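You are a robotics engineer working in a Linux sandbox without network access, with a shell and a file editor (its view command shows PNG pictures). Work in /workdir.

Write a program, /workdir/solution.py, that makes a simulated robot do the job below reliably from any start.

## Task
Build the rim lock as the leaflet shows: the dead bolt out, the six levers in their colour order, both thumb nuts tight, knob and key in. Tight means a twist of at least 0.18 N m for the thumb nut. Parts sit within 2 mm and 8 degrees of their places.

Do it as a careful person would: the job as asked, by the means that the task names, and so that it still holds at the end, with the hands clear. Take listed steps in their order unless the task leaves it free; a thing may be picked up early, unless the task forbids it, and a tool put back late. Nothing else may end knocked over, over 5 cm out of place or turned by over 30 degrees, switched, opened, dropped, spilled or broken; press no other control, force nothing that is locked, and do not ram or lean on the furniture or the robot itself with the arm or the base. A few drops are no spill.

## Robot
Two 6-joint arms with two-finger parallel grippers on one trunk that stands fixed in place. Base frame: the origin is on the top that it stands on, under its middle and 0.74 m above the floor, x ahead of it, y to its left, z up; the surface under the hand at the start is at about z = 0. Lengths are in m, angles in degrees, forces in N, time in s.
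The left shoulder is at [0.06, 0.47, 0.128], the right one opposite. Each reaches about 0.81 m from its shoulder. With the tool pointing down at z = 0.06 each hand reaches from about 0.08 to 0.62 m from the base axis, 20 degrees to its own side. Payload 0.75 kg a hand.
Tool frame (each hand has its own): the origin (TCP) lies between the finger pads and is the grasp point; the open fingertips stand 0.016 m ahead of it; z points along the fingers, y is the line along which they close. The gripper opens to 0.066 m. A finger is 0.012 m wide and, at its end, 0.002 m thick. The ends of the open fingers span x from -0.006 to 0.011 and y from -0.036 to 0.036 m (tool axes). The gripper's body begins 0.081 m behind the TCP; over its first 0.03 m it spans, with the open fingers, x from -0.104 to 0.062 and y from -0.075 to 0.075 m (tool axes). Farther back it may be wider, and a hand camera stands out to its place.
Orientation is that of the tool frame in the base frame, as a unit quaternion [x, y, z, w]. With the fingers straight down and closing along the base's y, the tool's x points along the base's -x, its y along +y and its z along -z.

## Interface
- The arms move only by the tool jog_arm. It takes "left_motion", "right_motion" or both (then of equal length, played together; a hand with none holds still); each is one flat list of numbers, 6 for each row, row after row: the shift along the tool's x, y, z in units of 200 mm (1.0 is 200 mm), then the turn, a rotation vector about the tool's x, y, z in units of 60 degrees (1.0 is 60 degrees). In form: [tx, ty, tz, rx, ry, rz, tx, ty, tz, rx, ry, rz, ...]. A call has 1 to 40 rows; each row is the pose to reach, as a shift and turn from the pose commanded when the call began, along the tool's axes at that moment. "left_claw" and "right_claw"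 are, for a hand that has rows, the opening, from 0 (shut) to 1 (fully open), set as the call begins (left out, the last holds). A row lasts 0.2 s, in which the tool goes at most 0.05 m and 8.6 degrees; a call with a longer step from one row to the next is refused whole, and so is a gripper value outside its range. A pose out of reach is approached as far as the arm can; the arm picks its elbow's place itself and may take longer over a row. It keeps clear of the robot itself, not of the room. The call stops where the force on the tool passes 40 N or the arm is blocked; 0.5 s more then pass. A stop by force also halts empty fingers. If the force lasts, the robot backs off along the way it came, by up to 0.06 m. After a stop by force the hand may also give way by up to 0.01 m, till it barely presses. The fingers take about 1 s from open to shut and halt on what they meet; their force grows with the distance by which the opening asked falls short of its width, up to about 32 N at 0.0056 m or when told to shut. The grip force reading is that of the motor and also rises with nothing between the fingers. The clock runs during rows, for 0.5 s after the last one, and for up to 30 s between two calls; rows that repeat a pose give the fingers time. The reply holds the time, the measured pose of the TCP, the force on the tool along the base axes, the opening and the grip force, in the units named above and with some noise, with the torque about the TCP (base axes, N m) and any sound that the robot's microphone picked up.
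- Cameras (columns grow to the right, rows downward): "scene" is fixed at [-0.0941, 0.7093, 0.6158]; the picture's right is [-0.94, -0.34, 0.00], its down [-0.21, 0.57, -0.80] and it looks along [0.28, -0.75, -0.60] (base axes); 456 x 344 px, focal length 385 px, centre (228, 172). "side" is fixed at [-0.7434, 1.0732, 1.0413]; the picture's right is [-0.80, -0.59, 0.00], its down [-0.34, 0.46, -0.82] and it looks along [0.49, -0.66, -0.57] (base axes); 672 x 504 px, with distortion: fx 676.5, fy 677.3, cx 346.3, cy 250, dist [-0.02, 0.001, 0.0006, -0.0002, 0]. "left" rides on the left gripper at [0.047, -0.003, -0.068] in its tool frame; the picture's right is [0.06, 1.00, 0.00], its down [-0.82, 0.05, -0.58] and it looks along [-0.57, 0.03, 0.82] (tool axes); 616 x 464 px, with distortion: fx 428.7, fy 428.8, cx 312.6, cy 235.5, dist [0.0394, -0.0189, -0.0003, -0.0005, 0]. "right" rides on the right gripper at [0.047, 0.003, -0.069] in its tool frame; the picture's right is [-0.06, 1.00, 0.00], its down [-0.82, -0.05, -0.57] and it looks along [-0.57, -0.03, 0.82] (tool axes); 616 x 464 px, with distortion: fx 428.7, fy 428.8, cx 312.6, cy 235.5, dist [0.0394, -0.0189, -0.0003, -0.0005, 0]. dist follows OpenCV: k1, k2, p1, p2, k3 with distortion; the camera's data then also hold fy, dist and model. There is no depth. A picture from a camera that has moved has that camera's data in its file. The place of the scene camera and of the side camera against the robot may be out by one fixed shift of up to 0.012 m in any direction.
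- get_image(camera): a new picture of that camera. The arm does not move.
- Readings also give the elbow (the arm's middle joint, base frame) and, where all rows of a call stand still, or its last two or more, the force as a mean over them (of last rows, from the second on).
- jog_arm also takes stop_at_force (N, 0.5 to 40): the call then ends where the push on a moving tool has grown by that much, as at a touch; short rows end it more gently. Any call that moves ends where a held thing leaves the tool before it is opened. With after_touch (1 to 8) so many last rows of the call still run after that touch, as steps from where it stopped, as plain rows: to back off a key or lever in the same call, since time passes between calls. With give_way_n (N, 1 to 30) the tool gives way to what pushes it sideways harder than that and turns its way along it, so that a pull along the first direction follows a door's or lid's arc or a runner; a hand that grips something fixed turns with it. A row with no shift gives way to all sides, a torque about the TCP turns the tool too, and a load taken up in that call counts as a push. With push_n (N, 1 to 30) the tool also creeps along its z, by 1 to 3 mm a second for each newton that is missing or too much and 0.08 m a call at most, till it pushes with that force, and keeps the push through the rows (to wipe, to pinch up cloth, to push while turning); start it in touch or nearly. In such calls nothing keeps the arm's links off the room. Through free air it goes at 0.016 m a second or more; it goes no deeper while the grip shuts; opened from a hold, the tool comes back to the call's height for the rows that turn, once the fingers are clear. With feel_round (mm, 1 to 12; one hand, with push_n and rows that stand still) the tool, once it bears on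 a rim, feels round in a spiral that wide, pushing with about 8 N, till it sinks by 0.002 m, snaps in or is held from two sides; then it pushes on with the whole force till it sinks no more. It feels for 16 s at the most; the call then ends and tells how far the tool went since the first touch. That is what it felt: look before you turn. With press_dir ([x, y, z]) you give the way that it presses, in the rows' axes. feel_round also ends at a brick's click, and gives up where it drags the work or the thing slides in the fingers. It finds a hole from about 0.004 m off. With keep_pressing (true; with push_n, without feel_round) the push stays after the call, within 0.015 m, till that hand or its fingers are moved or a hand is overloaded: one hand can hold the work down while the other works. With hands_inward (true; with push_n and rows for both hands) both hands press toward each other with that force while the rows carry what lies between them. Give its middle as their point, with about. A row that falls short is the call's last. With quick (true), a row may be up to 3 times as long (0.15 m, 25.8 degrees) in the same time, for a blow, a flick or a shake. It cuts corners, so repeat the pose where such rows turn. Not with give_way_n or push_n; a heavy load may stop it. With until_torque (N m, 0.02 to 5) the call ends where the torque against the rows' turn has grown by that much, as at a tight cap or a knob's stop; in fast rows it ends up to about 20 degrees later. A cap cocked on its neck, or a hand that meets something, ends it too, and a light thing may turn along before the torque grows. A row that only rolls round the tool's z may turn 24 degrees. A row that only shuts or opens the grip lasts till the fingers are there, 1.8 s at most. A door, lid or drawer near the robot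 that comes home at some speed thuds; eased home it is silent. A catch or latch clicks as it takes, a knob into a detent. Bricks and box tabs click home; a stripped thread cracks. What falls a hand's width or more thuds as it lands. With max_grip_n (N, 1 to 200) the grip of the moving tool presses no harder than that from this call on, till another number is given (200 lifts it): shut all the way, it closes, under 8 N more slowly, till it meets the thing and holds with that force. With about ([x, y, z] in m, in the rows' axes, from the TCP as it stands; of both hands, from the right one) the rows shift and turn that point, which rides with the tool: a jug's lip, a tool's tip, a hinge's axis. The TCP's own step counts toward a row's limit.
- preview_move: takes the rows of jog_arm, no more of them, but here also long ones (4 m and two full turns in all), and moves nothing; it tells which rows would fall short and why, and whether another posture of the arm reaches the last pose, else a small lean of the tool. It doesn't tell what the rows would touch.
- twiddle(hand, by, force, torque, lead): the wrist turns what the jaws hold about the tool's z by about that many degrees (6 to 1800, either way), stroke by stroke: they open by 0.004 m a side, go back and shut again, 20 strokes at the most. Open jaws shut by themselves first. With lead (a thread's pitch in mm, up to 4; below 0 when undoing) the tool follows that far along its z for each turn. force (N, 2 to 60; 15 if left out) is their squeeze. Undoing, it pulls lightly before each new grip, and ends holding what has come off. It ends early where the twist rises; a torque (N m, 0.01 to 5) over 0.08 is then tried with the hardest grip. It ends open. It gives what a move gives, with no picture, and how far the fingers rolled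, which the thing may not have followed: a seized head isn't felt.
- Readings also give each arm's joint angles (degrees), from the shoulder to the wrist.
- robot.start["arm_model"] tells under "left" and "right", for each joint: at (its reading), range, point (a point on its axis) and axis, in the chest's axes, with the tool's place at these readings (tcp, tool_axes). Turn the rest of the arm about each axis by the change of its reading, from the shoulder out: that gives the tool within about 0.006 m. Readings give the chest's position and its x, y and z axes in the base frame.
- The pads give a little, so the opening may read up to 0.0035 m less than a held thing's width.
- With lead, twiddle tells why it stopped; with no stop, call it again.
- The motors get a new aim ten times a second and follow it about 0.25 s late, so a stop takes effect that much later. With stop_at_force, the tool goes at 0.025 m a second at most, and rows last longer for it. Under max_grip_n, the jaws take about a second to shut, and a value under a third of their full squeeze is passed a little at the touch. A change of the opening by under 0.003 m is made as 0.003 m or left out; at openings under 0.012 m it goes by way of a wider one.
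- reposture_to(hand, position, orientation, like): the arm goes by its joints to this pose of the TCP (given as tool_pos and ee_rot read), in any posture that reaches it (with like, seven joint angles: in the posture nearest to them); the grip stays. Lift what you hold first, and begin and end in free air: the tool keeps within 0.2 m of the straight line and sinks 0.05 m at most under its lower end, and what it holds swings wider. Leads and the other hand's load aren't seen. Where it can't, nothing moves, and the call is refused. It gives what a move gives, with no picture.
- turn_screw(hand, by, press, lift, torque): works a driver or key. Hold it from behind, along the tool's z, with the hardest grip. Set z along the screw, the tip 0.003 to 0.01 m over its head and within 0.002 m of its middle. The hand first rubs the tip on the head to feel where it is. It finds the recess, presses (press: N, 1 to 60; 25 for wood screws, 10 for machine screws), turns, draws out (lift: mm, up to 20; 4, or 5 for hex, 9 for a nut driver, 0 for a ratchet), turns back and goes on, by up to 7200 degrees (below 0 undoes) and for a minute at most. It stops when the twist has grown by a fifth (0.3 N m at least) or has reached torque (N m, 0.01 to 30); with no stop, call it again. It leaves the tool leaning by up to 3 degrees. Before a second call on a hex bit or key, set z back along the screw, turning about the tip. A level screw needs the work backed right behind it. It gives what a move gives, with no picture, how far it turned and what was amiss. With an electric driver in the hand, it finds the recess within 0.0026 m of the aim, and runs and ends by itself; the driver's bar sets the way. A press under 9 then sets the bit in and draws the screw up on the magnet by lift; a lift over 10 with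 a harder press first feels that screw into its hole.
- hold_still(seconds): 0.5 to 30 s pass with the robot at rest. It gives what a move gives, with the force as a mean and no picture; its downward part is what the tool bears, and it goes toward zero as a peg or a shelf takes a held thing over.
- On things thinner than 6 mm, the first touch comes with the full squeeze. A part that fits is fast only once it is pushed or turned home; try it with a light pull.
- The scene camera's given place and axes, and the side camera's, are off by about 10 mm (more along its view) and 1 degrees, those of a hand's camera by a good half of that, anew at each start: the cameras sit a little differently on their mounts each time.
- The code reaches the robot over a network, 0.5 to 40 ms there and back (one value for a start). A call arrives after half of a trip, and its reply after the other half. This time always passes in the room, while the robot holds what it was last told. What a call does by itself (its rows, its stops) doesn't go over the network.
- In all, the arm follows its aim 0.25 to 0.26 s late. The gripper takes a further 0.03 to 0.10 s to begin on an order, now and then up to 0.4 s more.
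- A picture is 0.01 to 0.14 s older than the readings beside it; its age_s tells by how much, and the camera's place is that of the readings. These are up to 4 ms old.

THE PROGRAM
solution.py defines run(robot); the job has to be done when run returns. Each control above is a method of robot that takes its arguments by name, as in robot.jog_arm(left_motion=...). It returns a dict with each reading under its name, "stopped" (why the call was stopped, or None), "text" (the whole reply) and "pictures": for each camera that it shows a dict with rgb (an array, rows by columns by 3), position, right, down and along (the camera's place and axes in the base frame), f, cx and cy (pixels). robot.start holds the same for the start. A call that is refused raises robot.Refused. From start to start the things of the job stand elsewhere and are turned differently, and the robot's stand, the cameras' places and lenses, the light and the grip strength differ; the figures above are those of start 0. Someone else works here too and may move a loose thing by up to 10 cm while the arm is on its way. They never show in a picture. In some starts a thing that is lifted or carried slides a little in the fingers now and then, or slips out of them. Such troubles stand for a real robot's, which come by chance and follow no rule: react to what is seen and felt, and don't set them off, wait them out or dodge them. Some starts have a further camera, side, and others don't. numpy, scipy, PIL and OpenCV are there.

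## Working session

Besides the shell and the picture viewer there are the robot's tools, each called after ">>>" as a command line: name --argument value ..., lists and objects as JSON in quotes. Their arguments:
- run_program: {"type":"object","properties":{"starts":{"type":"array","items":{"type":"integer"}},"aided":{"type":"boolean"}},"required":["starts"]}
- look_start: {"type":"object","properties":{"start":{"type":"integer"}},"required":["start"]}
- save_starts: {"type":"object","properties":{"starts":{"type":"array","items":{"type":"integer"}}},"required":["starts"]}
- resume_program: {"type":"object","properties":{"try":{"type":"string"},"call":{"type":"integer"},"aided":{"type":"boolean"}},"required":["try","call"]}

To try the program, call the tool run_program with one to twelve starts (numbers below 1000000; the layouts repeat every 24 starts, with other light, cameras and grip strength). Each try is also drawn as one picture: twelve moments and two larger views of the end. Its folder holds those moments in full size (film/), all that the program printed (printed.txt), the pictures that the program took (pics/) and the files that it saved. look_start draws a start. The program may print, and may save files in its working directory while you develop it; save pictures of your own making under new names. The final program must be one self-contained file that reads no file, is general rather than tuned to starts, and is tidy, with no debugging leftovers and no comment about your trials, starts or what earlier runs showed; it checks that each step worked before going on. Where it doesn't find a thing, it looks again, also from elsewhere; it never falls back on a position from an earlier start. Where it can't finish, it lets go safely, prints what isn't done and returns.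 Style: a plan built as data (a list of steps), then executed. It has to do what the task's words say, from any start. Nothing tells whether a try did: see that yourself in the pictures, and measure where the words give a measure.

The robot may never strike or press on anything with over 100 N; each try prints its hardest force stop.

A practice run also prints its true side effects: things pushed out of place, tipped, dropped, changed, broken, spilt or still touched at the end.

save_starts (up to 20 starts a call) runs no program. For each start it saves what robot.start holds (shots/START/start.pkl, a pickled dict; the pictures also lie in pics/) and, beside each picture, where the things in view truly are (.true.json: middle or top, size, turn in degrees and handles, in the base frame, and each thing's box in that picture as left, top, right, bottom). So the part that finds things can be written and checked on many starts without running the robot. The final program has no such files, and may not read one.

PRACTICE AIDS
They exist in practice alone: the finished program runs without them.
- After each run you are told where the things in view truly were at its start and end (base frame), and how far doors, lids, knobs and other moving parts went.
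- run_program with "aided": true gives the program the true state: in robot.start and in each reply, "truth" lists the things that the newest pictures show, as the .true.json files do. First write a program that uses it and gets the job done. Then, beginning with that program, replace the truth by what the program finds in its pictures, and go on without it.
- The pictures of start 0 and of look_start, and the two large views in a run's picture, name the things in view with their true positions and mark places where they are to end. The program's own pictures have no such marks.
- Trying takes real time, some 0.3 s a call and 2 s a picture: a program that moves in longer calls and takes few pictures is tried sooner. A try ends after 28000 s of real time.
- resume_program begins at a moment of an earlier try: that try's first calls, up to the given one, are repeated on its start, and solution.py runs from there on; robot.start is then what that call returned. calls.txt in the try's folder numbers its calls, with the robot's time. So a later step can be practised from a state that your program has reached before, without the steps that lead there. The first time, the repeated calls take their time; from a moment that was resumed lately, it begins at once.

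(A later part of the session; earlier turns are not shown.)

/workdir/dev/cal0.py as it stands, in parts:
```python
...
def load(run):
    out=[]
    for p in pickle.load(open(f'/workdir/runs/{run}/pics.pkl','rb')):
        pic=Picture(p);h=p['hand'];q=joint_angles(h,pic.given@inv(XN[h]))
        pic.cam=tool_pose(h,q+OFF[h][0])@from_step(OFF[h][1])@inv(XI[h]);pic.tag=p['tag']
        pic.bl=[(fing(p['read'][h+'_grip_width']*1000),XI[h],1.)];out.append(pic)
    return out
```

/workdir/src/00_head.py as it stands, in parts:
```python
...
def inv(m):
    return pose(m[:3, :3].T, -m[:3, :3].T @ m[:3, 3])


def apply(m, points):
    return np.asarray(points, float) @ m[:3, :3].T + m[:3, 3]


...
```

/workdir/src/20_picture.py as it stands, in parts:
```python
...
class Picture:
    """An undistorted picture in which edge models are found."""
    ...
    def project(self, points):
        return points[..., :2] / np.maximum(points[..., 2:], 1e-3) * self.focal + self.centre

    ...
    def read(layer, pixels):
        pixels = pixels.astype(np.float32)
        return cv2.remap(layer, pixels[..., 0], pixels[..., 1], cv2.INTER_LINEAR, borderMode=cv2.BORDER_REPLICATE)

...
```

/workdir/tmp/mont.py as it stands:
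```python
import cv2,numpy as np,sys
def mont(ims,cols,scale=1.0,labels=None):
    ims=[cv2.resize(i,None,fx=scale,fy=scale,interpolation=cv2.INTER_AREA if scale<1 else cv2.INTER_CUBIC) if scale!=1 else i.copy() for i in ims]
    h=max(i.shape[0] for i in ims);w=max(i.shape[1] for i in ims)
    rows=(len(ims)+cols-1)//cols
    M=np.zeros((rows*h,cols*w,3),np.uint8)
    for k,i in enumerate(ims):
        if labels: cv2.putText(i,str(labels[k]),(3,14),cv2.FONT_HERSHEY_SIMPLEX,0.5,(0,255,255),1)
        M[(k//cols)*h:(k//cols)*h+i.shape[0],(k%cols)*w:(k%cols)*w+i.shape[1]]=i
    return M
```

```bash
cd /workdir && cat dev/lib.py dev/rig0.py dev/x_parts.py
```

```text
import glob,pickle,json,sys,os
for _f in sorted(glob.glob('/workdir/src/[0-9]*.py')):
    exec(compile(open(_f).read(),_f,'exec'))
sys.path.insert(0,'/workdir/tmp')
from mont import mont
np.set_printoptions(precision=2,suppress=True,linewidth=220)
def overlay(pic,items,scale=2,crop=None,gain=None,blockers=()):
    im=pic.rgb[:,:,::-1]
    if gain is None: gain=min(3,235/np.percentile(im,98))
    im=np.clip(im*gain,0,255).astype(np.uint8)
    im=cv2.resize(im,None,fx=scale,fy=scale,interpolation=cv2.INTER_CUBIC)
    allp=[]
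    for k,(sh,M) in enumerate(items):
        i,a=pic.visible(sh,M,blockers)
        if not len(i): continue
        _,px,_=pic.outline(sh,M,i,a); allp.append(px)
        for u in px: cv2.circle(im,tuple(np.round(((u+.5)*scale-.5)*16).astype(int)),12,[(0,0,255),(0,255,0),(255,0,255),(255,255,0)][k%4],-1,cv2.LINE_AA,4)
    if crop=='auto' and allp:
        a=np.vstack(allp); crop=(max(0,a[:,0].min()-15),max(0,a[:,1].min()-15),a[:,0].max()+15,a[:,1].max()+15)
    if crop is not None and crop!='auto':
        x0,y0,x1,y1=[int(c*scale) for c in crop]; im=im[y0:y1,x0:x1]
    return im
def fitmont(ims,cols,w,h,labels=None):
    out=[]
    for i in ims:
        s=min(w/i.shape[1],h/i.shape[0]); out.append(cv2.resize(i,None,fx=s,fy=s,interpolation=cv2.INTER_AREA if s<1 else cv2.INTER_CUBIC))
    return mont(out,cols,1,labels)
def learn(make,par,views,fixed=(),widths=(4,3,2,1.4,1,1,.8,.8),sig=3.,posecov=None,verbose=True):
    """views: list of [pic, place, blockers]; refines shape parameters and poses together"""
    par=dict(par);p0=dict(par);names=[k for k in par if k not in fixed]
    for width in widths:
        sh=make(par); alt=[make({**par,k:par[k]+.01}) for k in names]
        n=len(names);H=np.eye(n)/sig**2;g=np.array([(p0[k]-par[k])/sig**2 for k in names]);back=[];sc=[]
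        for v in views:
            pic,M,bl=v[:3]
            i,a=pic.visible(sh,M,bl)
            if len(i)<8: back.append(None);sc.append(0);continue
            X,px,nr=pic.outline(sh,M,i,a)
            off,sure=pic.edges_near(px,nr,2.5*width+1)
            W=sure/(1+(off/width)**2)**2;b=W.argmax(1);r=np.arange(len(i));w=W[r,b]/(0.25+0.03*np.bincount(i)[i]);o=off[r,b]
            sc.append(np.mean(sure[r,b]*np.exp(-.5*(o/.9)**2)))
            J=pic.rates(M,X,nr)
            S=np.stack([np.sum((pic.project(apply(M,s.points(i,a)))-px)*nr,1)/.01 for s in alt],1) if n else np.zeros((len(i),0))
            A=J.T@(J*w[:,None])+np.linalg.inv(spread(5,5,5,3,3,3) if posecov is None else posecov);B=J.T@(S*w[:,None]);Ai=np.linalg.inv(A);c=J.T@(w*o)
            H+=S.T@(S*w[:,None])-B.T@Ai@B;g+=S.T@(w*o)-B.T@Ai@c;back.append((Ai,B,c))
        d=np.linalg.solve(H,g) if n else np.zeros(0)
        for k,x in zip(names,d): par[k]+=x
        for v,bk in zip(views,back):
            if bk: v[1]=v[1]@from_step(bk[0]@(bk[2]-bk[1]@d))
    if verbose:
        sd=np.sqrt(np.diag(np.linalg.inv(H))) if n else []
        print(' '.join(f'{k}={par[k]:.2f}'+(f'(±{s:.1f})' if s>.15 else '') for k,s in zip(names,sd)));print('scores',np.round(sc,2))
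    return par
def pnp(pic,X,u):
    K=np.array([[pic.focal[0],0,pic.centre[0]],[0,pic.focal[1],pic.centre[1]],[0,0,1]])
    ok,r,t=cv2.solvePnP(np.array(X,float),np.array(u,float),K,np.array([0.0394,-0.0189,-0.0003,-0.0005,0]),flags=cv2.SOLVEPNP_SQPNP)
    return pose(cv2.Rodrigues(r)[0],t.ravel())
def backproject(pic,M,u,z):
    Mi=inv(M);d=pic.rays(u)@Mi[:3,:3].T;e=Mi[:3,3]
    return e+d*((z-e[2])/d[...,2])[...,None]
def rectify(pic,M,x0,x1,y0,y1,z,res=8,grid=10,gain=None):
    xs=np.arange(x0,x1,1/res);ys=np.arange(y1,y0,-1/res)
    G=np.stack([*np.meshgrid(xs,ys),np.full((len(ys),len(xs)),z)],-1)
    u=pic.project(apply(M,G)).astype(np.float32)
    im=cv2.remap(pic.rgb,u[...,0],u[...,1],cv2.INTER_CUBIC)[:,:,::-1]
    if gain is None: gain=min(3,235/np.percentile(im,98))
    im=np.ascontiguousarray(np.clip(im*gain,0,255).astype(np.uint8))
    if grid:
        for x in range(int(np.ceil(x0/grid))*grid,int(x1)+1,grid):
            cv2.putText(im,str(x),(int((x-x0)*res)-8,12),0,.4,(0,255,255),1)
            for y in range(int(np.ceil(y0/grid))*grid,int(y1)+1,grid): cv2.drawMarker(im,(int((x-x0)*res),int((y1-y)*res)),(0,0,255),cv2.MARKER_CROSS,5)
        for y in range(int(np.ceil(y0/grid))*grid,int(y1)+1,grid): cv2.putText(im,str(y),(0,int((y1-y)*res)+4),0,.4,(0,255,255),1)
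    return im
def plot(series,w=900,h=330,title='',ylim=None,xlim=None):
    """series: (x,y,colour,radius or 0 for line)"""
    im=np.full((h,w,3),255,np.uint8)
    X=np.concatenate([s[0] for s in series]);Y=np.concatenate([s[1] for s in series])
    x0,x1=xlim or (X.min(),X.max());y0,y1=ylim or (Y.min(),Y.max())
    P=lambda x,y:(int(40+(x-x0)/(x1-x0+1e-9)*(w-50)),int(h-20-(y-y0)/(y1-y0+1e-9)*(h-35)))
    for lo,hi,ax in((y0,y1,1),(x0,x1,0)):
        st=10**np.floor(np.log10((hi-lo)/4+1e-9));st*=5 if (hi-lo)/st>20 else 2 if (hi-lo)/st>10 else 1
        for v in np.arange(np.ceil(lo/st)*st,hi,st):
            a,b=(P(x0,v),P(x1,v)) if ax else (P(v,y0),P(v,y1));cv2.line(im,a,b,(220,220,220));cv2.putText(im,f'{v:.3g}' if abs(v)>1e-9 else '0',(0,a[1]+4) if ax else (a[0]-8,h-4),0,.4,(0,0,0))
    for x,y,c,r in series:
        p=[P(a,b) for a,b in zip(x,y)]
        if np.isscalar(r) and r==0:
            for a,b in zip(p,p[1:]): cv2.line(im,a,b,c,1,cv2.LINE_AA)
        else:
            for a,rr in zip(p,np.broadcast_to(r,len(p))): cv2.circle(im,a,int(rr),c,-1,cv2.LINE_AA)
    cv2.putText(im,title,(45,12),0,.5,(0,0,0));return im
import pickle,time
class Thing:
    def __init__(s,name,shape): s.name,s.shape,s.place=name,shape,None
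class Rig0:
    def __init__(s,robot):
        s.robot=robot;s.arms={h:Arm(s,h) for h in('left','right')};s.pics=[];s.sightings=[];s.case=Thing('case',case_shape())
        for a in s.arms.values():
            a.read(robot.start);pic=Picture(robot.start['pictures'][a.side]);a.X=inv(a.hand)@pic.given
            sh=fingers_shape(a.width);best=None
            for dz in range(-16,17,4):
                for sc,M in pic.slide(sh,at(0,0,dz)@inv(a.X),70):
                    f=pic.fit(sh,M,spread(3,3,3,.5,.5,.5),reach=8)
                    if best is None or f.score>best.score: best=f
            a.camera=inv(best.place);a.cov=np.linalg.inv(np.linalg.inv(spread(5,5,5,.5,.5,.5))+best.info);print(a.side,best.score,to_step(inv(a.X)@a.camera).round(1))
    def call(s,name,**kw):
        r=getattr(s.robot,name)(**kw)
        for a in s.arms.values(): a.read(r)
        s.last=r
        return r
    def look(s,a,tag,case=False):
        r=s.robot.get_image(camera=a.side);shot=r['pictures'][a.side];pic=Picture(shot)
        if case:
            f=pic.fit(fingers_shape(a.width),inv(a.camera),a.cov+spread(.1,.1,.1,.02,.02,.02),reach=3)
            if f.score>.5: a.camera=inv(f.place);a.cov=np.linalg.inv(np.linalg.inv(a.cov)+f.info)
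            bl=[(fingers_bulk(a.width),inv(a.camera),1.5)];cam=a.hand@a.camera
            if not any(x[0] is a for x in s.sightings):
                ch=Chart(pic,cam,(170,0,20),200,2.5,bl)
                c=ch.sweep(s.case.shape,[at(170,0,32)@rz(k) for k in range(0,360,6)],80,keep=1)
                f=max((pic.fit(s.case.shape,inv(cam)@M,spread(10,10,10,4,4,4),bl,reach=20) for _,M in c[:4]),key=lambda f:f.score)
                if s.case.place is None: M=cam@f.place;s.case.place=at(*M[:2,3],32)@rz(heading(M))
            else:
                P=inv(cam)@s.case.place
                f=max((pic.fit(s.case.shape,M,spread(5,5,5,3,3,3),bl,reach=12) for _,M in pic.slide(s.case.shape,P,30,bl,2)),key=lambda f:f.score)
            e=to_step(inv(s.case.place)@cam@f.place)
            if f.score>.45:
                ih=a.camera@f.place;s.sightings.append((a,a.q.copy(),s.case,ih,with_slack(f.info,ih)));calibrate(list(s.arms.values()),[s.case],s.sightings)
            print(a.side,round(f.score,2),e.round(1),to_step(inv(tool_pose(a.side,a.q)@a.X)@pic.given).round(1),file=LOGF)
        s.pics.append(dict(shot,tag=tag,side=a.side,q=a.q.copy(),width=a.width,other=s.arms['left' if a.side=='right' else 'right'].q.copy(),truth=r.get('truth')))
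    def save(s):
        for p in s.pics:
            a=s.arms[p['side']];p['cam']=a.chain(p['q'])[-1]@a.camera;p['Y']=a.camera
            o=s.arms['left' if a.side=='right' else 'right'];p['otherhand']=o.chain(p['other'])[-1]
        pickle.dump(dict(pics=s.pics,case=s.case.place,off={h:a.offsets for h,a in s.arms.items()}),open('pics.pkl','wb'))
        for a in s.arms.values(): print(a.side,a.offsets.round(2))
HANDPTS=np.array([[x,y,z] for x in(-6,11) for y in(-36,36) for z in(16,)]+[[x,y,z] for x in(-104,-20,62) for y in(-75,0,75) for z in(-81,-111)]+[[x,y,-50] for y in(-25,25) for x in(40,75)]+[[x,y,-25] for y in(-60,60) for x in(-18,18)])
LOGF=open('log.txt','w')
def view(a,c,az,tilt,dist,up=.15):
    """hand pose whose camera sees c at dist, the tool's x toward az, pitched by tilt"""
    G=rz(az)@ry(tilt)@rx(180)
    cam=G@a.camera;ray=cam[:3,:3]@unit(np.array([0,-up,1]))
    return at(*(np.array(c)-ray*dist-cam[:3,3]))@G
def safe(R,a,G,low):
    q=a.joints_for(G)
    if joint_room(q)<6 or q[2]<25: return False
    P=apply(G,HANDPTS);e=apply(inv(R.case.place if R.case.place is not None else at(170,0,32)@rz(-90)),P)
    sh=np.array(SHOULDER[a.side])
    return P[:,2].min()>low and np.hypot(P[:,0],P[:,1]).min()>75 and np.hypot(*G[:2,3])>100 and ((e[:,1]-.5*P[:,2]>150)&(abs(e[:,0])<300)).sum()==0 and np.hypot(*(P[:,:2]-sh[:2]).T).min()>130
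def go(a,G,high=135):
    A=a.hand;path=[]
    up=lambda M:at(0,0,max(0,high-apply(M,HANDPTS)[:,2].min()))@M
    for M in(up(A),up(G)):
        q=a.joints_for(M)
        if joint_room(q)>3: path.append(q)
    a.follow(path+[a.joints_for(G)])
def start(robot):
    R=Rig0(robot)
    for a in R.arms.values(): a.take_aim()
    R.park={'left':at(200,340,230)@DOWN,'right':at(200,-340,230)@DOWN}
    for a in R.arms.values(): a.follow([a.joints_for(R.park[a.side])])
    for a in R.arms.values():
        sg=-1 if a.side=='right' else 1
        for az,tilt,d in((90,-15,300),(90,10,220),(150,0,230),(30,-10,230),(-30,0,250),(-80,-10,240),(130,-25,200),(60,-20,190)):
            c=(170,0,20) if R.case.place is None else R.case.place[:3,3]-[0,0,12]
            G=view(a,c,az*sg,tilt,d)
            if not safe(R,a,G,85): print('skip',az,file=LOGF);continue
            go(a,G,110);R.look(a,'cal',True)
        go(a,R.park[a.side])
    return R
def run(robot):
  R=start(robot)
  try:
    T={}
    for t in robot.start['truth']['things'] if isinstance(robot.start['truth'],dict) and 'things' in robot.start['truth'] else robot.start['truth']:
        T.setdefault(t['name'],[]).append(np.array(t['centre'])*1000)
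    tall=T.get('door knob',[])+T.get('pipe key',[])
    full=abs(T['dead bolt'][0][0]-41)<.6
    names=['thumb nut','key bush','knob follower','door knob']+(['dead bolt','latch bolt','latch spring','pipe key','packing washer','red-marked lever','black-marked lever','purple-marked lever','rim lock cover'] if full else [])
    if full: T['packing washer']=[np.array([153,-293,22.])]
    last=None
    for n in names:
        for c in T.get(n,[])[:2]:
            a=R.arms['left' if c[1]>60 else 'right']
            if last not in(None,a): go(last,R.park[last.side])
            last=a;got=[];sg=-1 if a.side=='right' else 1
            for az,tilt in((90,-20),(150,15),(210,0),(270,12),(30,10),(-30,-10),(120,25),(60,25),(180,25),(0,25)):
                for d in(125,145,170,200):
                    d+=35*(n in('dead bolt','rim lock cover','door knob'))
                    G=view(a,c,az*sg,tilt,d)
                    P=apply(G,HANDPTS);near=min([np.hypot(*(P[P[:,2]<95,:2]-t[:2]).T).min(initial=999) for t in tall]+[999])
                    if safe(R,a,G,52 if near>55 else 88): go(a,G,100);R.look(a,n);got.append(d);break
                if len(got)>=(6 if full else 4): break
            print(n,got,file=LOGF)
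    go(last,R.park[last.side])
    if full:
        L,A=R.arms['left'],R.arms['right']
        for az in(180,90,0):
            go(L,at(230,120,150)@rz(az)@rx(180))
            G=view(A,(230,120,200),-90,35,300)
            if joint_room(A.joints_for(G))>2: A.follow([A.joints_for(G)]);R.look(A,'hand')
        go(L,R.park['left'])
        for c,az,tilt in(((0,0,120),-20,25),((0,0,120),-70,25),((60,-470,40),60,0),((420,0,100),-150,15),((420,-100,100),180,0)):
            G=view(A,c,az,tilt,330)
            if joint_room(A.joints_for(G))>2 and apply(G,HANDPTS)[:,2].min()>100: go(A,G,150);R.look(A,'room')
  finally: R.save()
```

```bash
cd /workdir && cat tmp/mont.py && cat > tmp/v11.py <<'E'
exec(open('/workdir/dev/lib.py').read())
for s in (0,8,12,13,20):
    D=pickle.load(open(f'runs/011_start{s}/pics.pkl','rb'))
    print(s,[(i,p['tag']) for i,p in enumerate(D['pics']) if p['tag']!='cal'])
print(D['pics'][-1]['truth'])
E
python3 tmp/v11.py
```

```text
import cv2,numpy as np,sys
def mont(ims,cols,scale=1.0,labels=None):
    ims=[cv2.resize(i,None,fx=scale,fy=scale,interpolation=cv2.INTER_AREA if scale<1 else cv2.INTER_CUBIC) if scale!=1 else i.copy() for i in ims]
    h=max(i.shape[0] for i in ims);w=max(i.shape[1] for i in ims)
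    rows=(len(ims)+cols-1)//cols
    M=np.zeros((rows*h,cols*w,3),np.uint8)
    for k,i in enumerate(ims):
        if labels: cv2.putText(i,str(labels[k]),(3,14),cv2.FONT_HERSHEY_SIMPLEX,0.5,(0,255,255),1)
        M[(k//cols)*h:(k//cols)*h+i.shape[0],(k%cols)*w:(k%cols)*w+i.shape[1]]=i
    return M
0 [(7, 'thumb nut'), (8, 'thumb nut'), (9, 'thumb nut'), (10, 'thumb nut'), (11, 'thumb nut'), (12, 'thumb nut'), (13, 'key bush'), (14, 'key bush'), (15, 'key bush'), (16, 'key bush'), (17, 'key bush'), (18, 'key bush'), (19, 'door knob'), (20, 'door knob'), (21, 'door knob'), (22, 'door knob'), (23, 'door knob'), (24, 'door knob'), (25, 'dead bolt'), (26, 'dead bolt'), (27, 'dead bolt'), (28, 'dead bolt'), (29, 'dead bolt'), (30, 'dead bolt'), (31, 'latch bolt'), (32, 'latch bolt'), (33, 'latch bolt'), (34, 'latch bolt'), (35, 'latch bolt'), (36, 'latch bolt'), (37, 'pipe key'), (38, 'pipe key'), (39, 'pipe key'), (40, 'pipe key'), (41, 'pipe key'), (42, 'pipe key'), (43, 'packing washer'), (44, 'packing washer'), (45, 'packing washer'), (46, 'packing washer'), (47, 'red-marked lever'), (48, 'red-marked lever'), (49, 'red-marked lever'), (50, 'red-marked lever'), (51, 'red-marked lever'), (52, 'red-marked lever'), (53, 'black-marked lever'), (54, 'purple-marked lever'), (55, 'purple-marked lever'), (56, 'purple-marked lever'), (57, 'rim lock cover'), (58, 'rim lock cover'), (59, 'rim lock cover'), (60, 'rim lock cover'), (61, 'rim lock cover'), (62, 'rim lock cover'), (63, 'hand'), (64, 'hand'), (65, 'hand'), (66, 'room'), (67, 'room'), (68, 'room')]
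8 [(6, 'thumb nut'), (7, 'thumb nut'), (8, 'thumb nut'), (9, 'thumb nut'), (10, 'key bush'), (11, 'knob follower'), (12, 'knob follower'), (13, 'knob follower'), (14, 'knob follower'), (15, 'door knob'), (16, 'door knob'), (17, 'door knob'), (18, 'door knob')]
12 [(8, 'thumb nut'), (9, 'thumb nut'), (10, 'thumb nut'), (11, 'thumb nut'), (12, 'key bush'), (13, 'key bush'), (14, 'key bush'), (15, 'key bush'), (16, 'knob follower'), (17, 'knob follower'), (18, 'knob follower'), (19, 'door knob'), (20, 'door knob'), (21, 'door knob'), (22, 'door knob')]
13 [(8, 'thumb nut'), (9, 'thumb nut'), (10, 'thumb nut'), (11, 'thumb nut'), (12, 'key bush'), (13, 'key bush'), (14, 'key bush'), (15, 'key bush'), (16, 'knob follower'), (17, 'knob follower'), (18, 'knob follower'), (19, 'knob follower'), (20, 'door knob'), (21, 'door knob'), (22, 'door knob'), (23, 'door knob')]
20 [(9, 'thumb nut'), (10, 'thumb nut'), (11, 'thumb nut'), (12, 'thumb nut'), (13, 'thumb nut'), (14, 'thumb nut'), (15, 'thumb nut'), (16, 'thumb nut'), (17, 'key bush'), (18, 'key bush'), (19, 'key bush'), (20, 'knob follower'), (21, 'knob follower'), (22, 'knob follower'), (23, 'knob follower'), (24, 'door knob'), (25, 'door knob'), (26, 'door knob')]
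[{'name': 'dead bolt', 'centre': [0.057, -0.205, 0.031], 'size': [0.12, 0.022, 0.022], 'yaw': -90.0, 'tilt': 0, 'foot_top_z': [0.02, 0.042]}, {'name': 'red-marked lever', 'centre': [0.088, 0.178, 0.021], 'size': [0.077, 0.029, 0.002], 'yaw': -94.0, 'tilt': 0, 'foot_top_z': [0.02, 0.023]}, {'name': 'white-marked lever', 'centre': [0.038, 0.28, 0.021], 'size': [0.077, 0.029, 0.002], 'yaw': -94.0, 'tilt': 0, 'foot_top_z': [0.02, 0.023]}, {'name': 'blue-marked lever', 'centre': [0.146, 0.173, 0.021], 'size': [0.077, 0.029, 0.002], 'yaw': -94.0, 'tilt': 0, 'foot_top_z': [0.02, 0.023]}, {'name': 'black-marked lever', 'centre': [0.096, 0.275, 0.021], 'size': [0.077, 0.029, 0.002], 'yaw': -94.0, 'tilt': 0, 'foot_top_z': [0.02, 0.023]}, {'name': 'green-marked lever', 'centre': [0.031, 0.182, 0.021], 'size': [0.077, 0.029, 0.002], 'yaw': -94.0, 'tilt': 0, 'foot_top_z': [0.02, 0.023]}, {'name': 'purple-marked lever', 'centre': [0.154, 0.271, 0.021], 'size': [0.077, 0.029, 0.002], 'yaw': -94.0, 'tilt': 0, 'foot_top_z': [0.02, 0.023]}, {'name': 'packing washer', 'centre': [0.175, -0.302, 0.022], 'size': [0.016, 0.016, 0.003], 'yaw': -90.0, 'tilt': 0, 'foot_top_z': [0.02, 0.023]}, {'name': 'key bush', 'centre': [0.253, -0.374, 0.005], 'size': [0.014, 0.014, 0.009], 'yaw': 164.0, 'tilt': 0, 'foot_top_z': [0.0, 0.009]}, {'name': 'latch bolt', 'centre': [0.113, -0.205, 0.029], 'size': [0.089, 0.026, 0.018], 'yaw': -90.0, 'tilt': 0, 'foot_top_z': [0.02, 0.038]}, {'name': 'knob follower', 'centre': [0.208, -0.274, 0.024], 'size': [0.024, 0.016, 0.024], 'yaw': 76.0, 'tilt': 0, 'foot_top_z': [0.012, 0.036]}, {'name': 'latch spring', 'centre': [0.057, -0.311, 0.016], 'size': [0.009, 0.009, 0.03], 'yaw': -180.0, 'tilt': 90, 'foot_top_z': [0.012, 0.021]}, {'name': 'rim lock cover', 'centre': [0.312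, 0.206, 0.03], 'size': [0.124, 0.092, 0.015], 'yaw': -93.0, 'tilt': 0, 'foot_top_z': [0.022, 0.037]}, {'name': 'door knob', 'centre': [-0.016, -0.292, 0.034], 'size': [0.039, 0.04, 0.068], 'yaw': -108.0, 'tilt': 0, 'foot_top_z': [0.0, 0.068]}, {'name': 'pipe key', 'centre': [0.175, -0.235, 0.042], 'size': [0.007, 0.027, 0.06], 'yaw': -90.0, 'tilt': 0, 'foot_top_z': [0.012, 0.072]}, {'name': 'thumb nut', 'centre': [0.335, -0.37, 0.007], 'size': [0.026, 0.026, 0.013], 'yaw': 125.0, 'tilt': 0, 'foot_top_z': [0.0, 0.013]}]
```

View /workdir/start0/pics/000_scene.png

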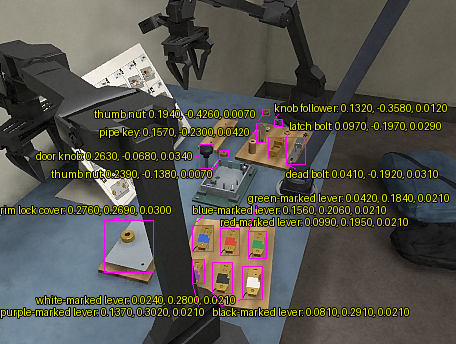

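```bash
cd /workdir && cat > dev/data.py <<'E'
exec(open('/workdir/dev/lib.py').read())
_D={}
def run11(s):
    if s not in _D: _D[s]=pickle.load(open(f'/workdir/runs/011_start{s}/pics.pkl','rb'))
    return _D[s]
def raw(p,gain=None):
    im=p['rgb'][:,:,::-1].astype(float)
    if gain is None: gain=min(3,235/np.percentile(im,99))
    return np.clip(im*gain,0,255).astype(np.uint8)
def crop(p,c,half,scale=3,gain=None):
    pic=Picture(p);u=pic.project(apply(inv(p['cam']),np.array(c,float)))
    h=half*pic.focal[0]/np.linalg.norm(p['cam'][:3,3]-c)
    s=scale
    M=np.array([[s/(2*h),0,-(u[0]-h)*s/(2*h)],[0,s/(2*h),-(u[1]-h)*s/(2*h)]])
    im=cv2.warpAffine(p['rgb'][:,:,::-1].copy(),M,(s,s),flags=cv2.INTER_CUBIC).astype(float)
    if gain is None: gain=min(3,235/np.percentile(im,99))
    return np.clip(im*gain,0,255).astype(np.uint8)
E
cat > tmp/v11.py <<'E'
exec(open('/workdir/dev/data.py').read())
P=run11(0)['pics']
cv2.imwrite('tmp/a.png',mont([raw(P[i]) for i in range(25,31)],3,1,list(range(25,31))))
cv2.imwrite('tmp/b.png',mont([raw(P[i]) for i in range(31,37)],3,1,list(range(31,37))))
E
python3 tmp/v11.py
```

```text
(no output)
```

View /workdir/tmp/a.png

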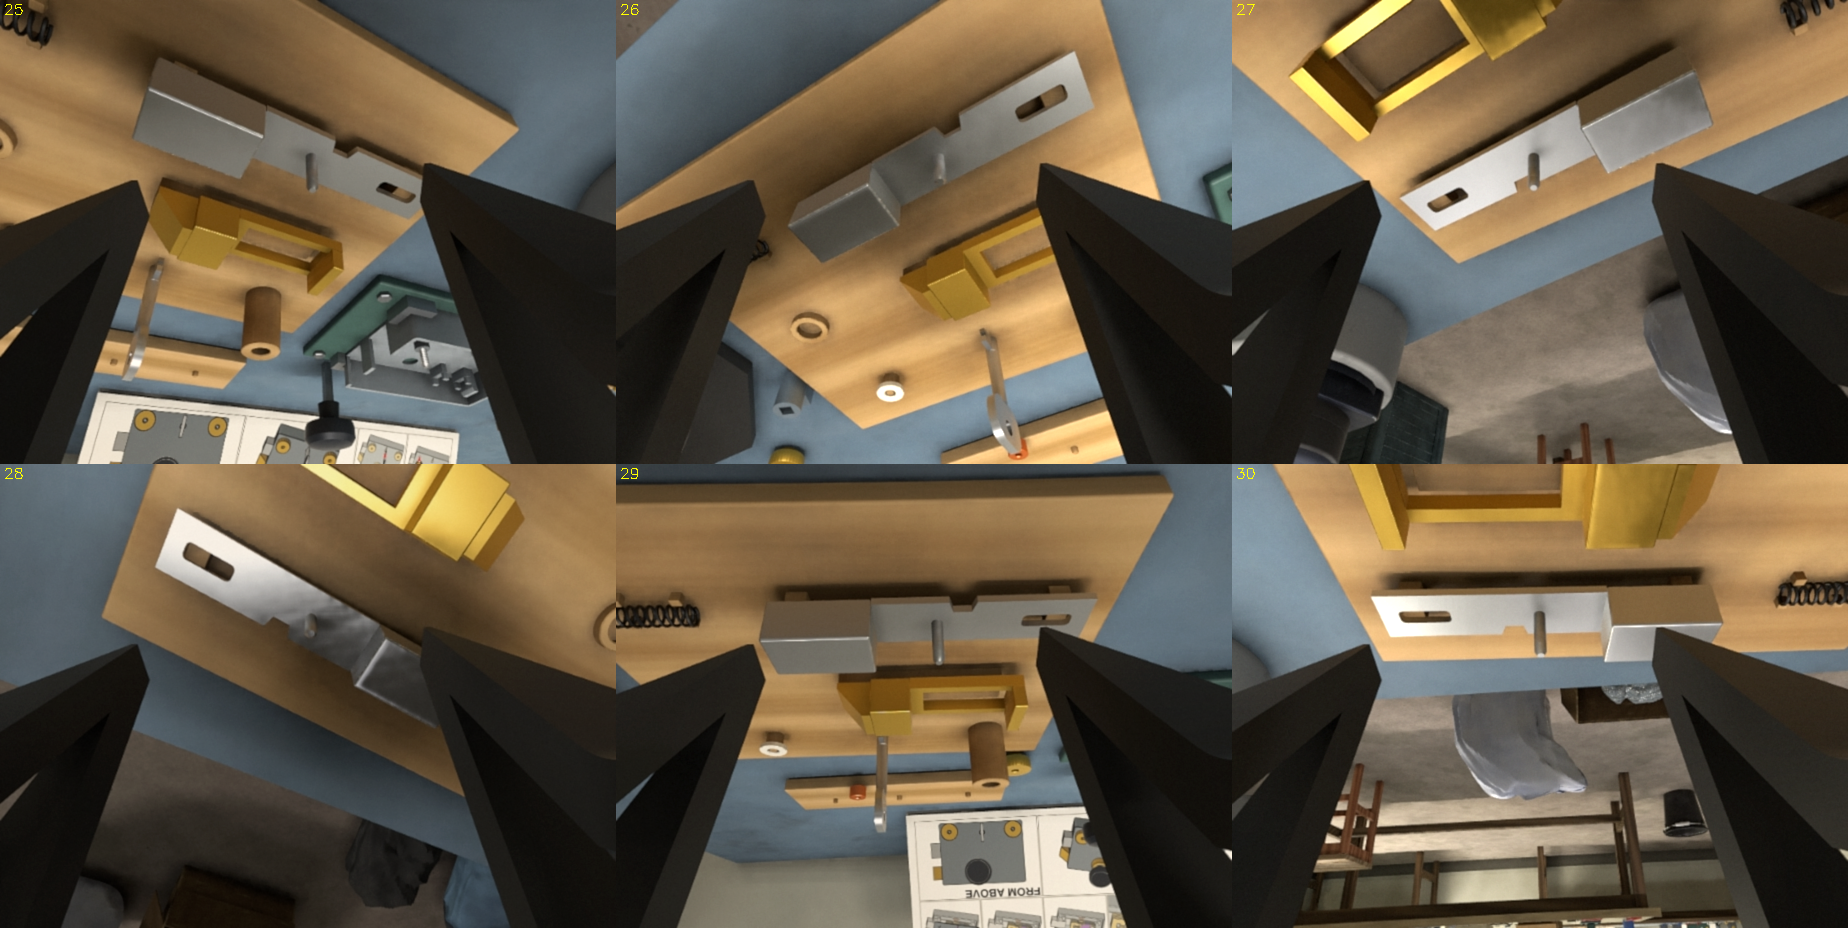

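View /workdir/tmp/b.png

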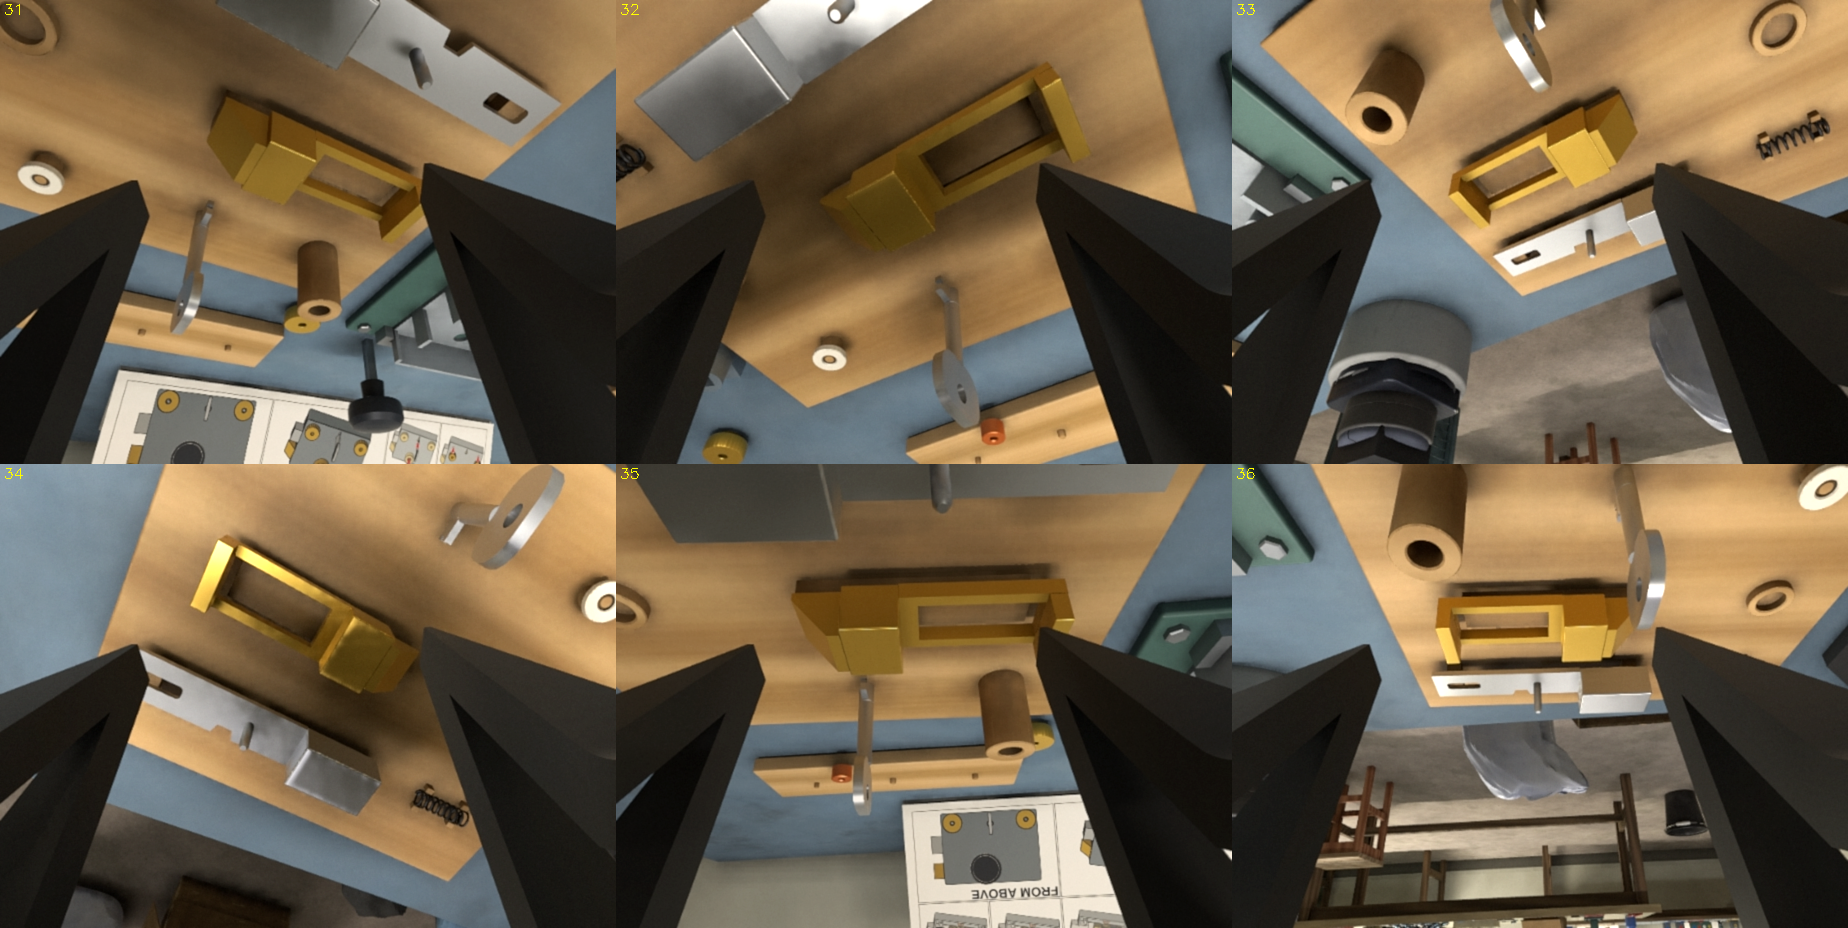

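```bash
cd /workdir && cat > tmp/v11.py <<'E'
exec(open('/workdir/dev/data.py').read())
P=run11(0)['pics']
T={}
for t in P[30]['truth']: print(t['name'],t['centre'],t['yaw'],t['size'])
ims=[crop(P[i],(239,-138,7),25,300) for i in range(7,13)]
import json
J=json.load(open(glob.glob('shots/0/**/*scene*.true.json',recursive=True)[0]))
J=J['things'] if isinstance(J,dict) else J
for t in J: T.setdefault(t['name'],[]).append(np.array(t['centre'])*1000);print(t['name'],t['centre'],t['yaw'])
ims+=[crop(P[i],T['key bush'][0] if 'key bush' in T else (263,-270,16),18,300) for i in range(13,19)]
ims+=[crop(P[i],T['door knob'][0],48,300) for i in range(19,25)]
ims+=[crop(P[i],T['pipe key'][0],42,300) for i in range(37,43)]
ims+=[crop(P[i],(153,-295,20),20,300) for i in range(43,47)]
cv2.imwrite('tmp/a.png',mont(ims,6,1))
E
python3 tmp/v11.py
```

```text
dead bolt [0.041, -0.192, 0.031] -94.0 [0.12, 0.022, 0.022]
red-marked lever [0.099, 0.195, 0.021] -79.0 [0.077, 0.029, 0.002]
white-marked lever [0.024, 0.28, 0.021] -79.0 [0.077, 0.029, 0.002]
blue-marked lever [0.156, 0.206, 0.021] -79.0 [0.077, 0.029, 0.002]
black-marked lever [0.081, 0.291, 0.021] -79.0 [0.077, 0.029, 0.002]
green-marked lever [0.042, 0.184, 0.021] -79.0 [0.077, 0.029, 0.002]
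purple-marked lever [0.137, 0.302, 0.021] -79.0 [0.077, 0.029, 0.002]
key bush [0.262, -0.268, 0.017] 88.0 [0.014, 0.014, 0.009]
latch bolt [0.097, -0.197, 0.029] -94.0 [0.089, 0.026, 0.018]
knob follower [0.132, -0.358, 0.012] 155.0 [0.024, 0.016, 0.024]
latch spring [0.035, -0.298, 0.016] 176.0 [0.009, 0.009, 0.03]
rim lock cover [0.276, 0.269, 0.03] -86.0 [0.124, 0.092, 0.015]
door knob [0.263, -0.068, 0.034] -87.0 [0.039, 0.04, 0.068]
pipe key [0.157, -0.23, 0.042] -94.0 [0.007, 0.027, 0.06]
thumb nut [0.239, -0.138, 0.007] 15.0 [0.026, 0.026, 0.013]
thumb nut [0.194, -0.426, 0.007] -40.0 [0.026, 0.026, 0.013]
dead bolt [0.041, -0.192, 0.031] -94.0
red-marked lever [0.099, 0.195, 0.021] -79.0
white-marked lever [0.024, 0.28, 0.021] -79.0
blue-marked lever [0.156, 0.206, 0.021] -79.0
black-marked lever [0.081, 0.291, 0.021] -79.0
green-marked lever [0.042, 0.184, 0.021] -79.0
purple-marked lever [0.137, 0.302, 0.021] -79.0
key bush [0.262, -0.268, 0.017] 88.0
latch bolt [0.097, -0.197, 0.029] -94.0
knob follower [0.132, -0.358, 0.012] 155.0
latch spring [0.035, -0.298, 0.016] 176.0
rim lock cover [0.276, 0.269, 0.03] -86.0
door knob [0.263, -0.068, 0.034] -87.0
pipe key [0.157, -0.23, 0.042] -94.0
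thumb nut [0.239, -0.138, 0.007] 15.0
thumb nut [0.194, -0.426, 0.007] -40.0
```

View /workdir/tmp/a.png

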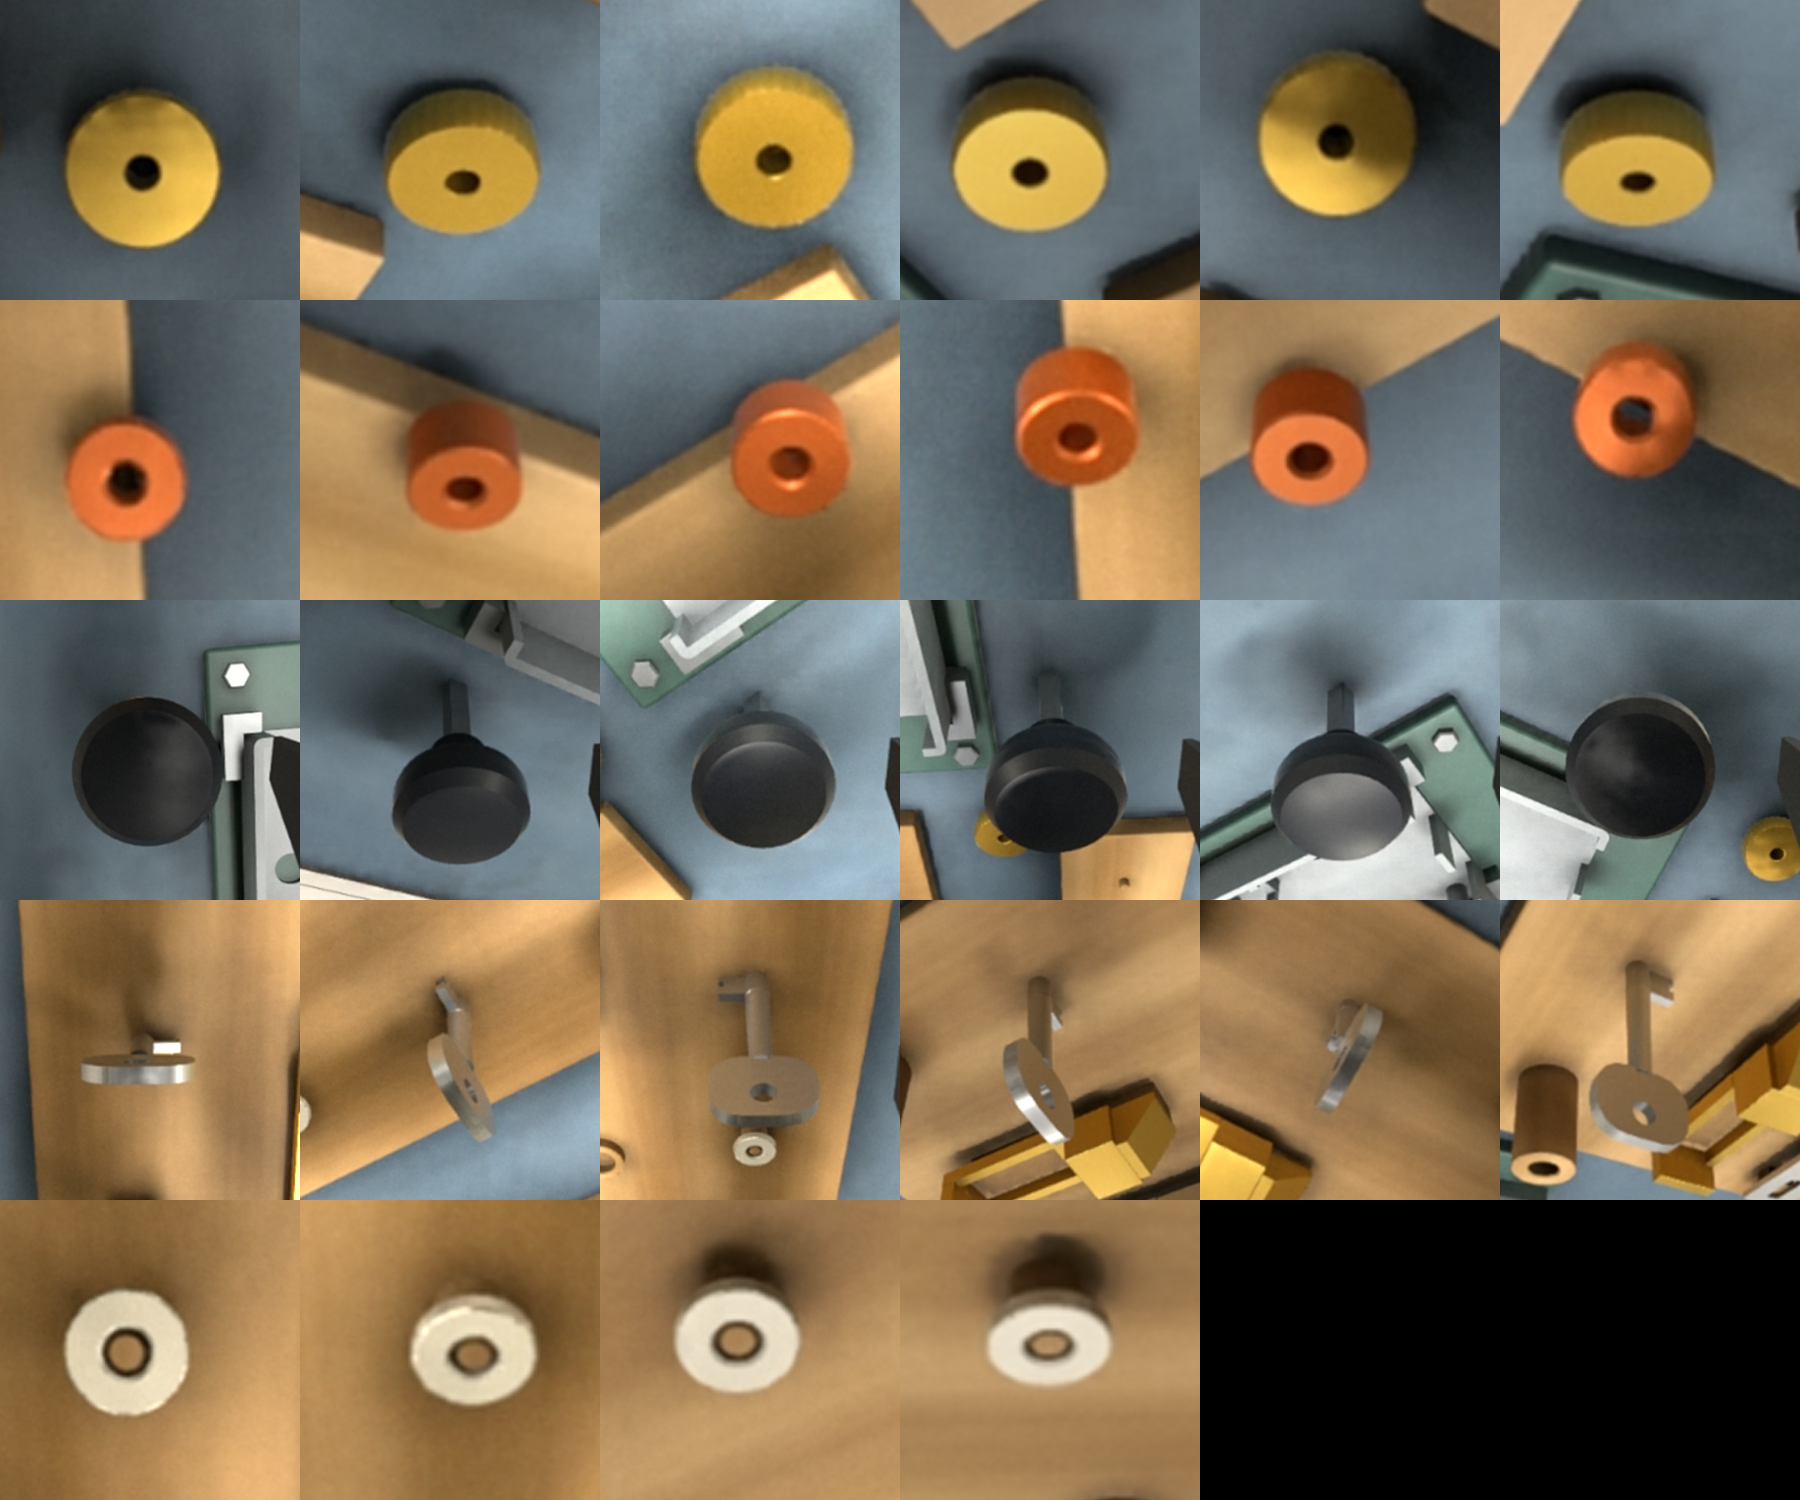

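```bash
cd /workdir && cat >> dev/data.py <<'E'
def truth(s):
    T={}
    for p in run11(s)['pics']:
        for t in p['truth'] or []:
            L=T.setdefault(t['name'],[]);c=np.array(t['centre'])*1000
            if all(np.linalg.norm(c-o['c'])>8 for o in L): L.append(dict(t,c=c))
    return T
def aimed(p,T):
    L=T[p['tag']];cam=p['cam']
    return min(L,key=lambda t:np.linalg.norm(t['c']-cam[:3,3]))
E
cat > tmp/v11.py <<'E'
exec(open('/workdir/dev/data.py').read())
ims=[];lab=[]
for s in (8,12,13,20):
    T=truth(s)
    for n in ('thumb nut','key bush','knob follower','door knob'): print(s,n,[(t['c'],t['yaw'],t['tilt']) for t in T[n]])
    for i,p in enumerate(run11(s)['pics']):
        if p['tag']=='knob follower' or (p['tag']=='thumb nut' and s in(13,20)) or (p['tag']=='door knob' and s==8) or (p['tag']=='key bush' and s==12):
            ims.append(crop(p,aimed(p,T)['c'],45 if p['tag']=='door knob' else 24,260));lab.append(f'{s}:{i}')
cv2.imwrite('tmp/a.png',mont(ims,7,1,lab))
E
python3 tmp/v11.py
```

```text
8 thumb nut [(array([326.,  20.,   7.]), 38.0, 0)]
8 key bush [(array([68., 14.,  5.]), -126.0, 0)]
8 knob follower [(array([ 224., -242.,   10.]), -167.0, 120)]
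8 door knob [(array([ 290., -317.,   23.]), 68.0, 68)]
12 thumb nut [(array([269., -72.,   7.]), 70.0, 0)]
12 key bush [(array([ 255., -151.,    7.]), 29.0, 90)]
12 knob follower [(array([ -28., -155.,    8.]), -80.0, 90)]
12 door knob [(array([ -25., -215.,   34.]), -70.0, 0)]
13 thumb nut [(array([ 299., -107.,    7.]), -164.0, 180)]
13 key bush [(array([ -24., -255.,    5.]), 68.0, 0)]
13 knob follower [(array([ 335., -207.,   12.]), -56.0, 0)]
13 door knob [(array([ 345., -333.,   34.]), -11.0, 0)]
20 thumb nut [(array([ 335., -370.,    7.]), 125.0, 0), (array([ 245., -217.,   12.]), 85.0, 58)]
20 key bush [(array([ 253., -374.,    5.]), 164.0, 0)]
20 knob follower [(array([ 208., -274.,   24.]), 76.0, 0)]
20 door knob [(array([ -16., -292.,   34.]), -108.0, 0)]
```

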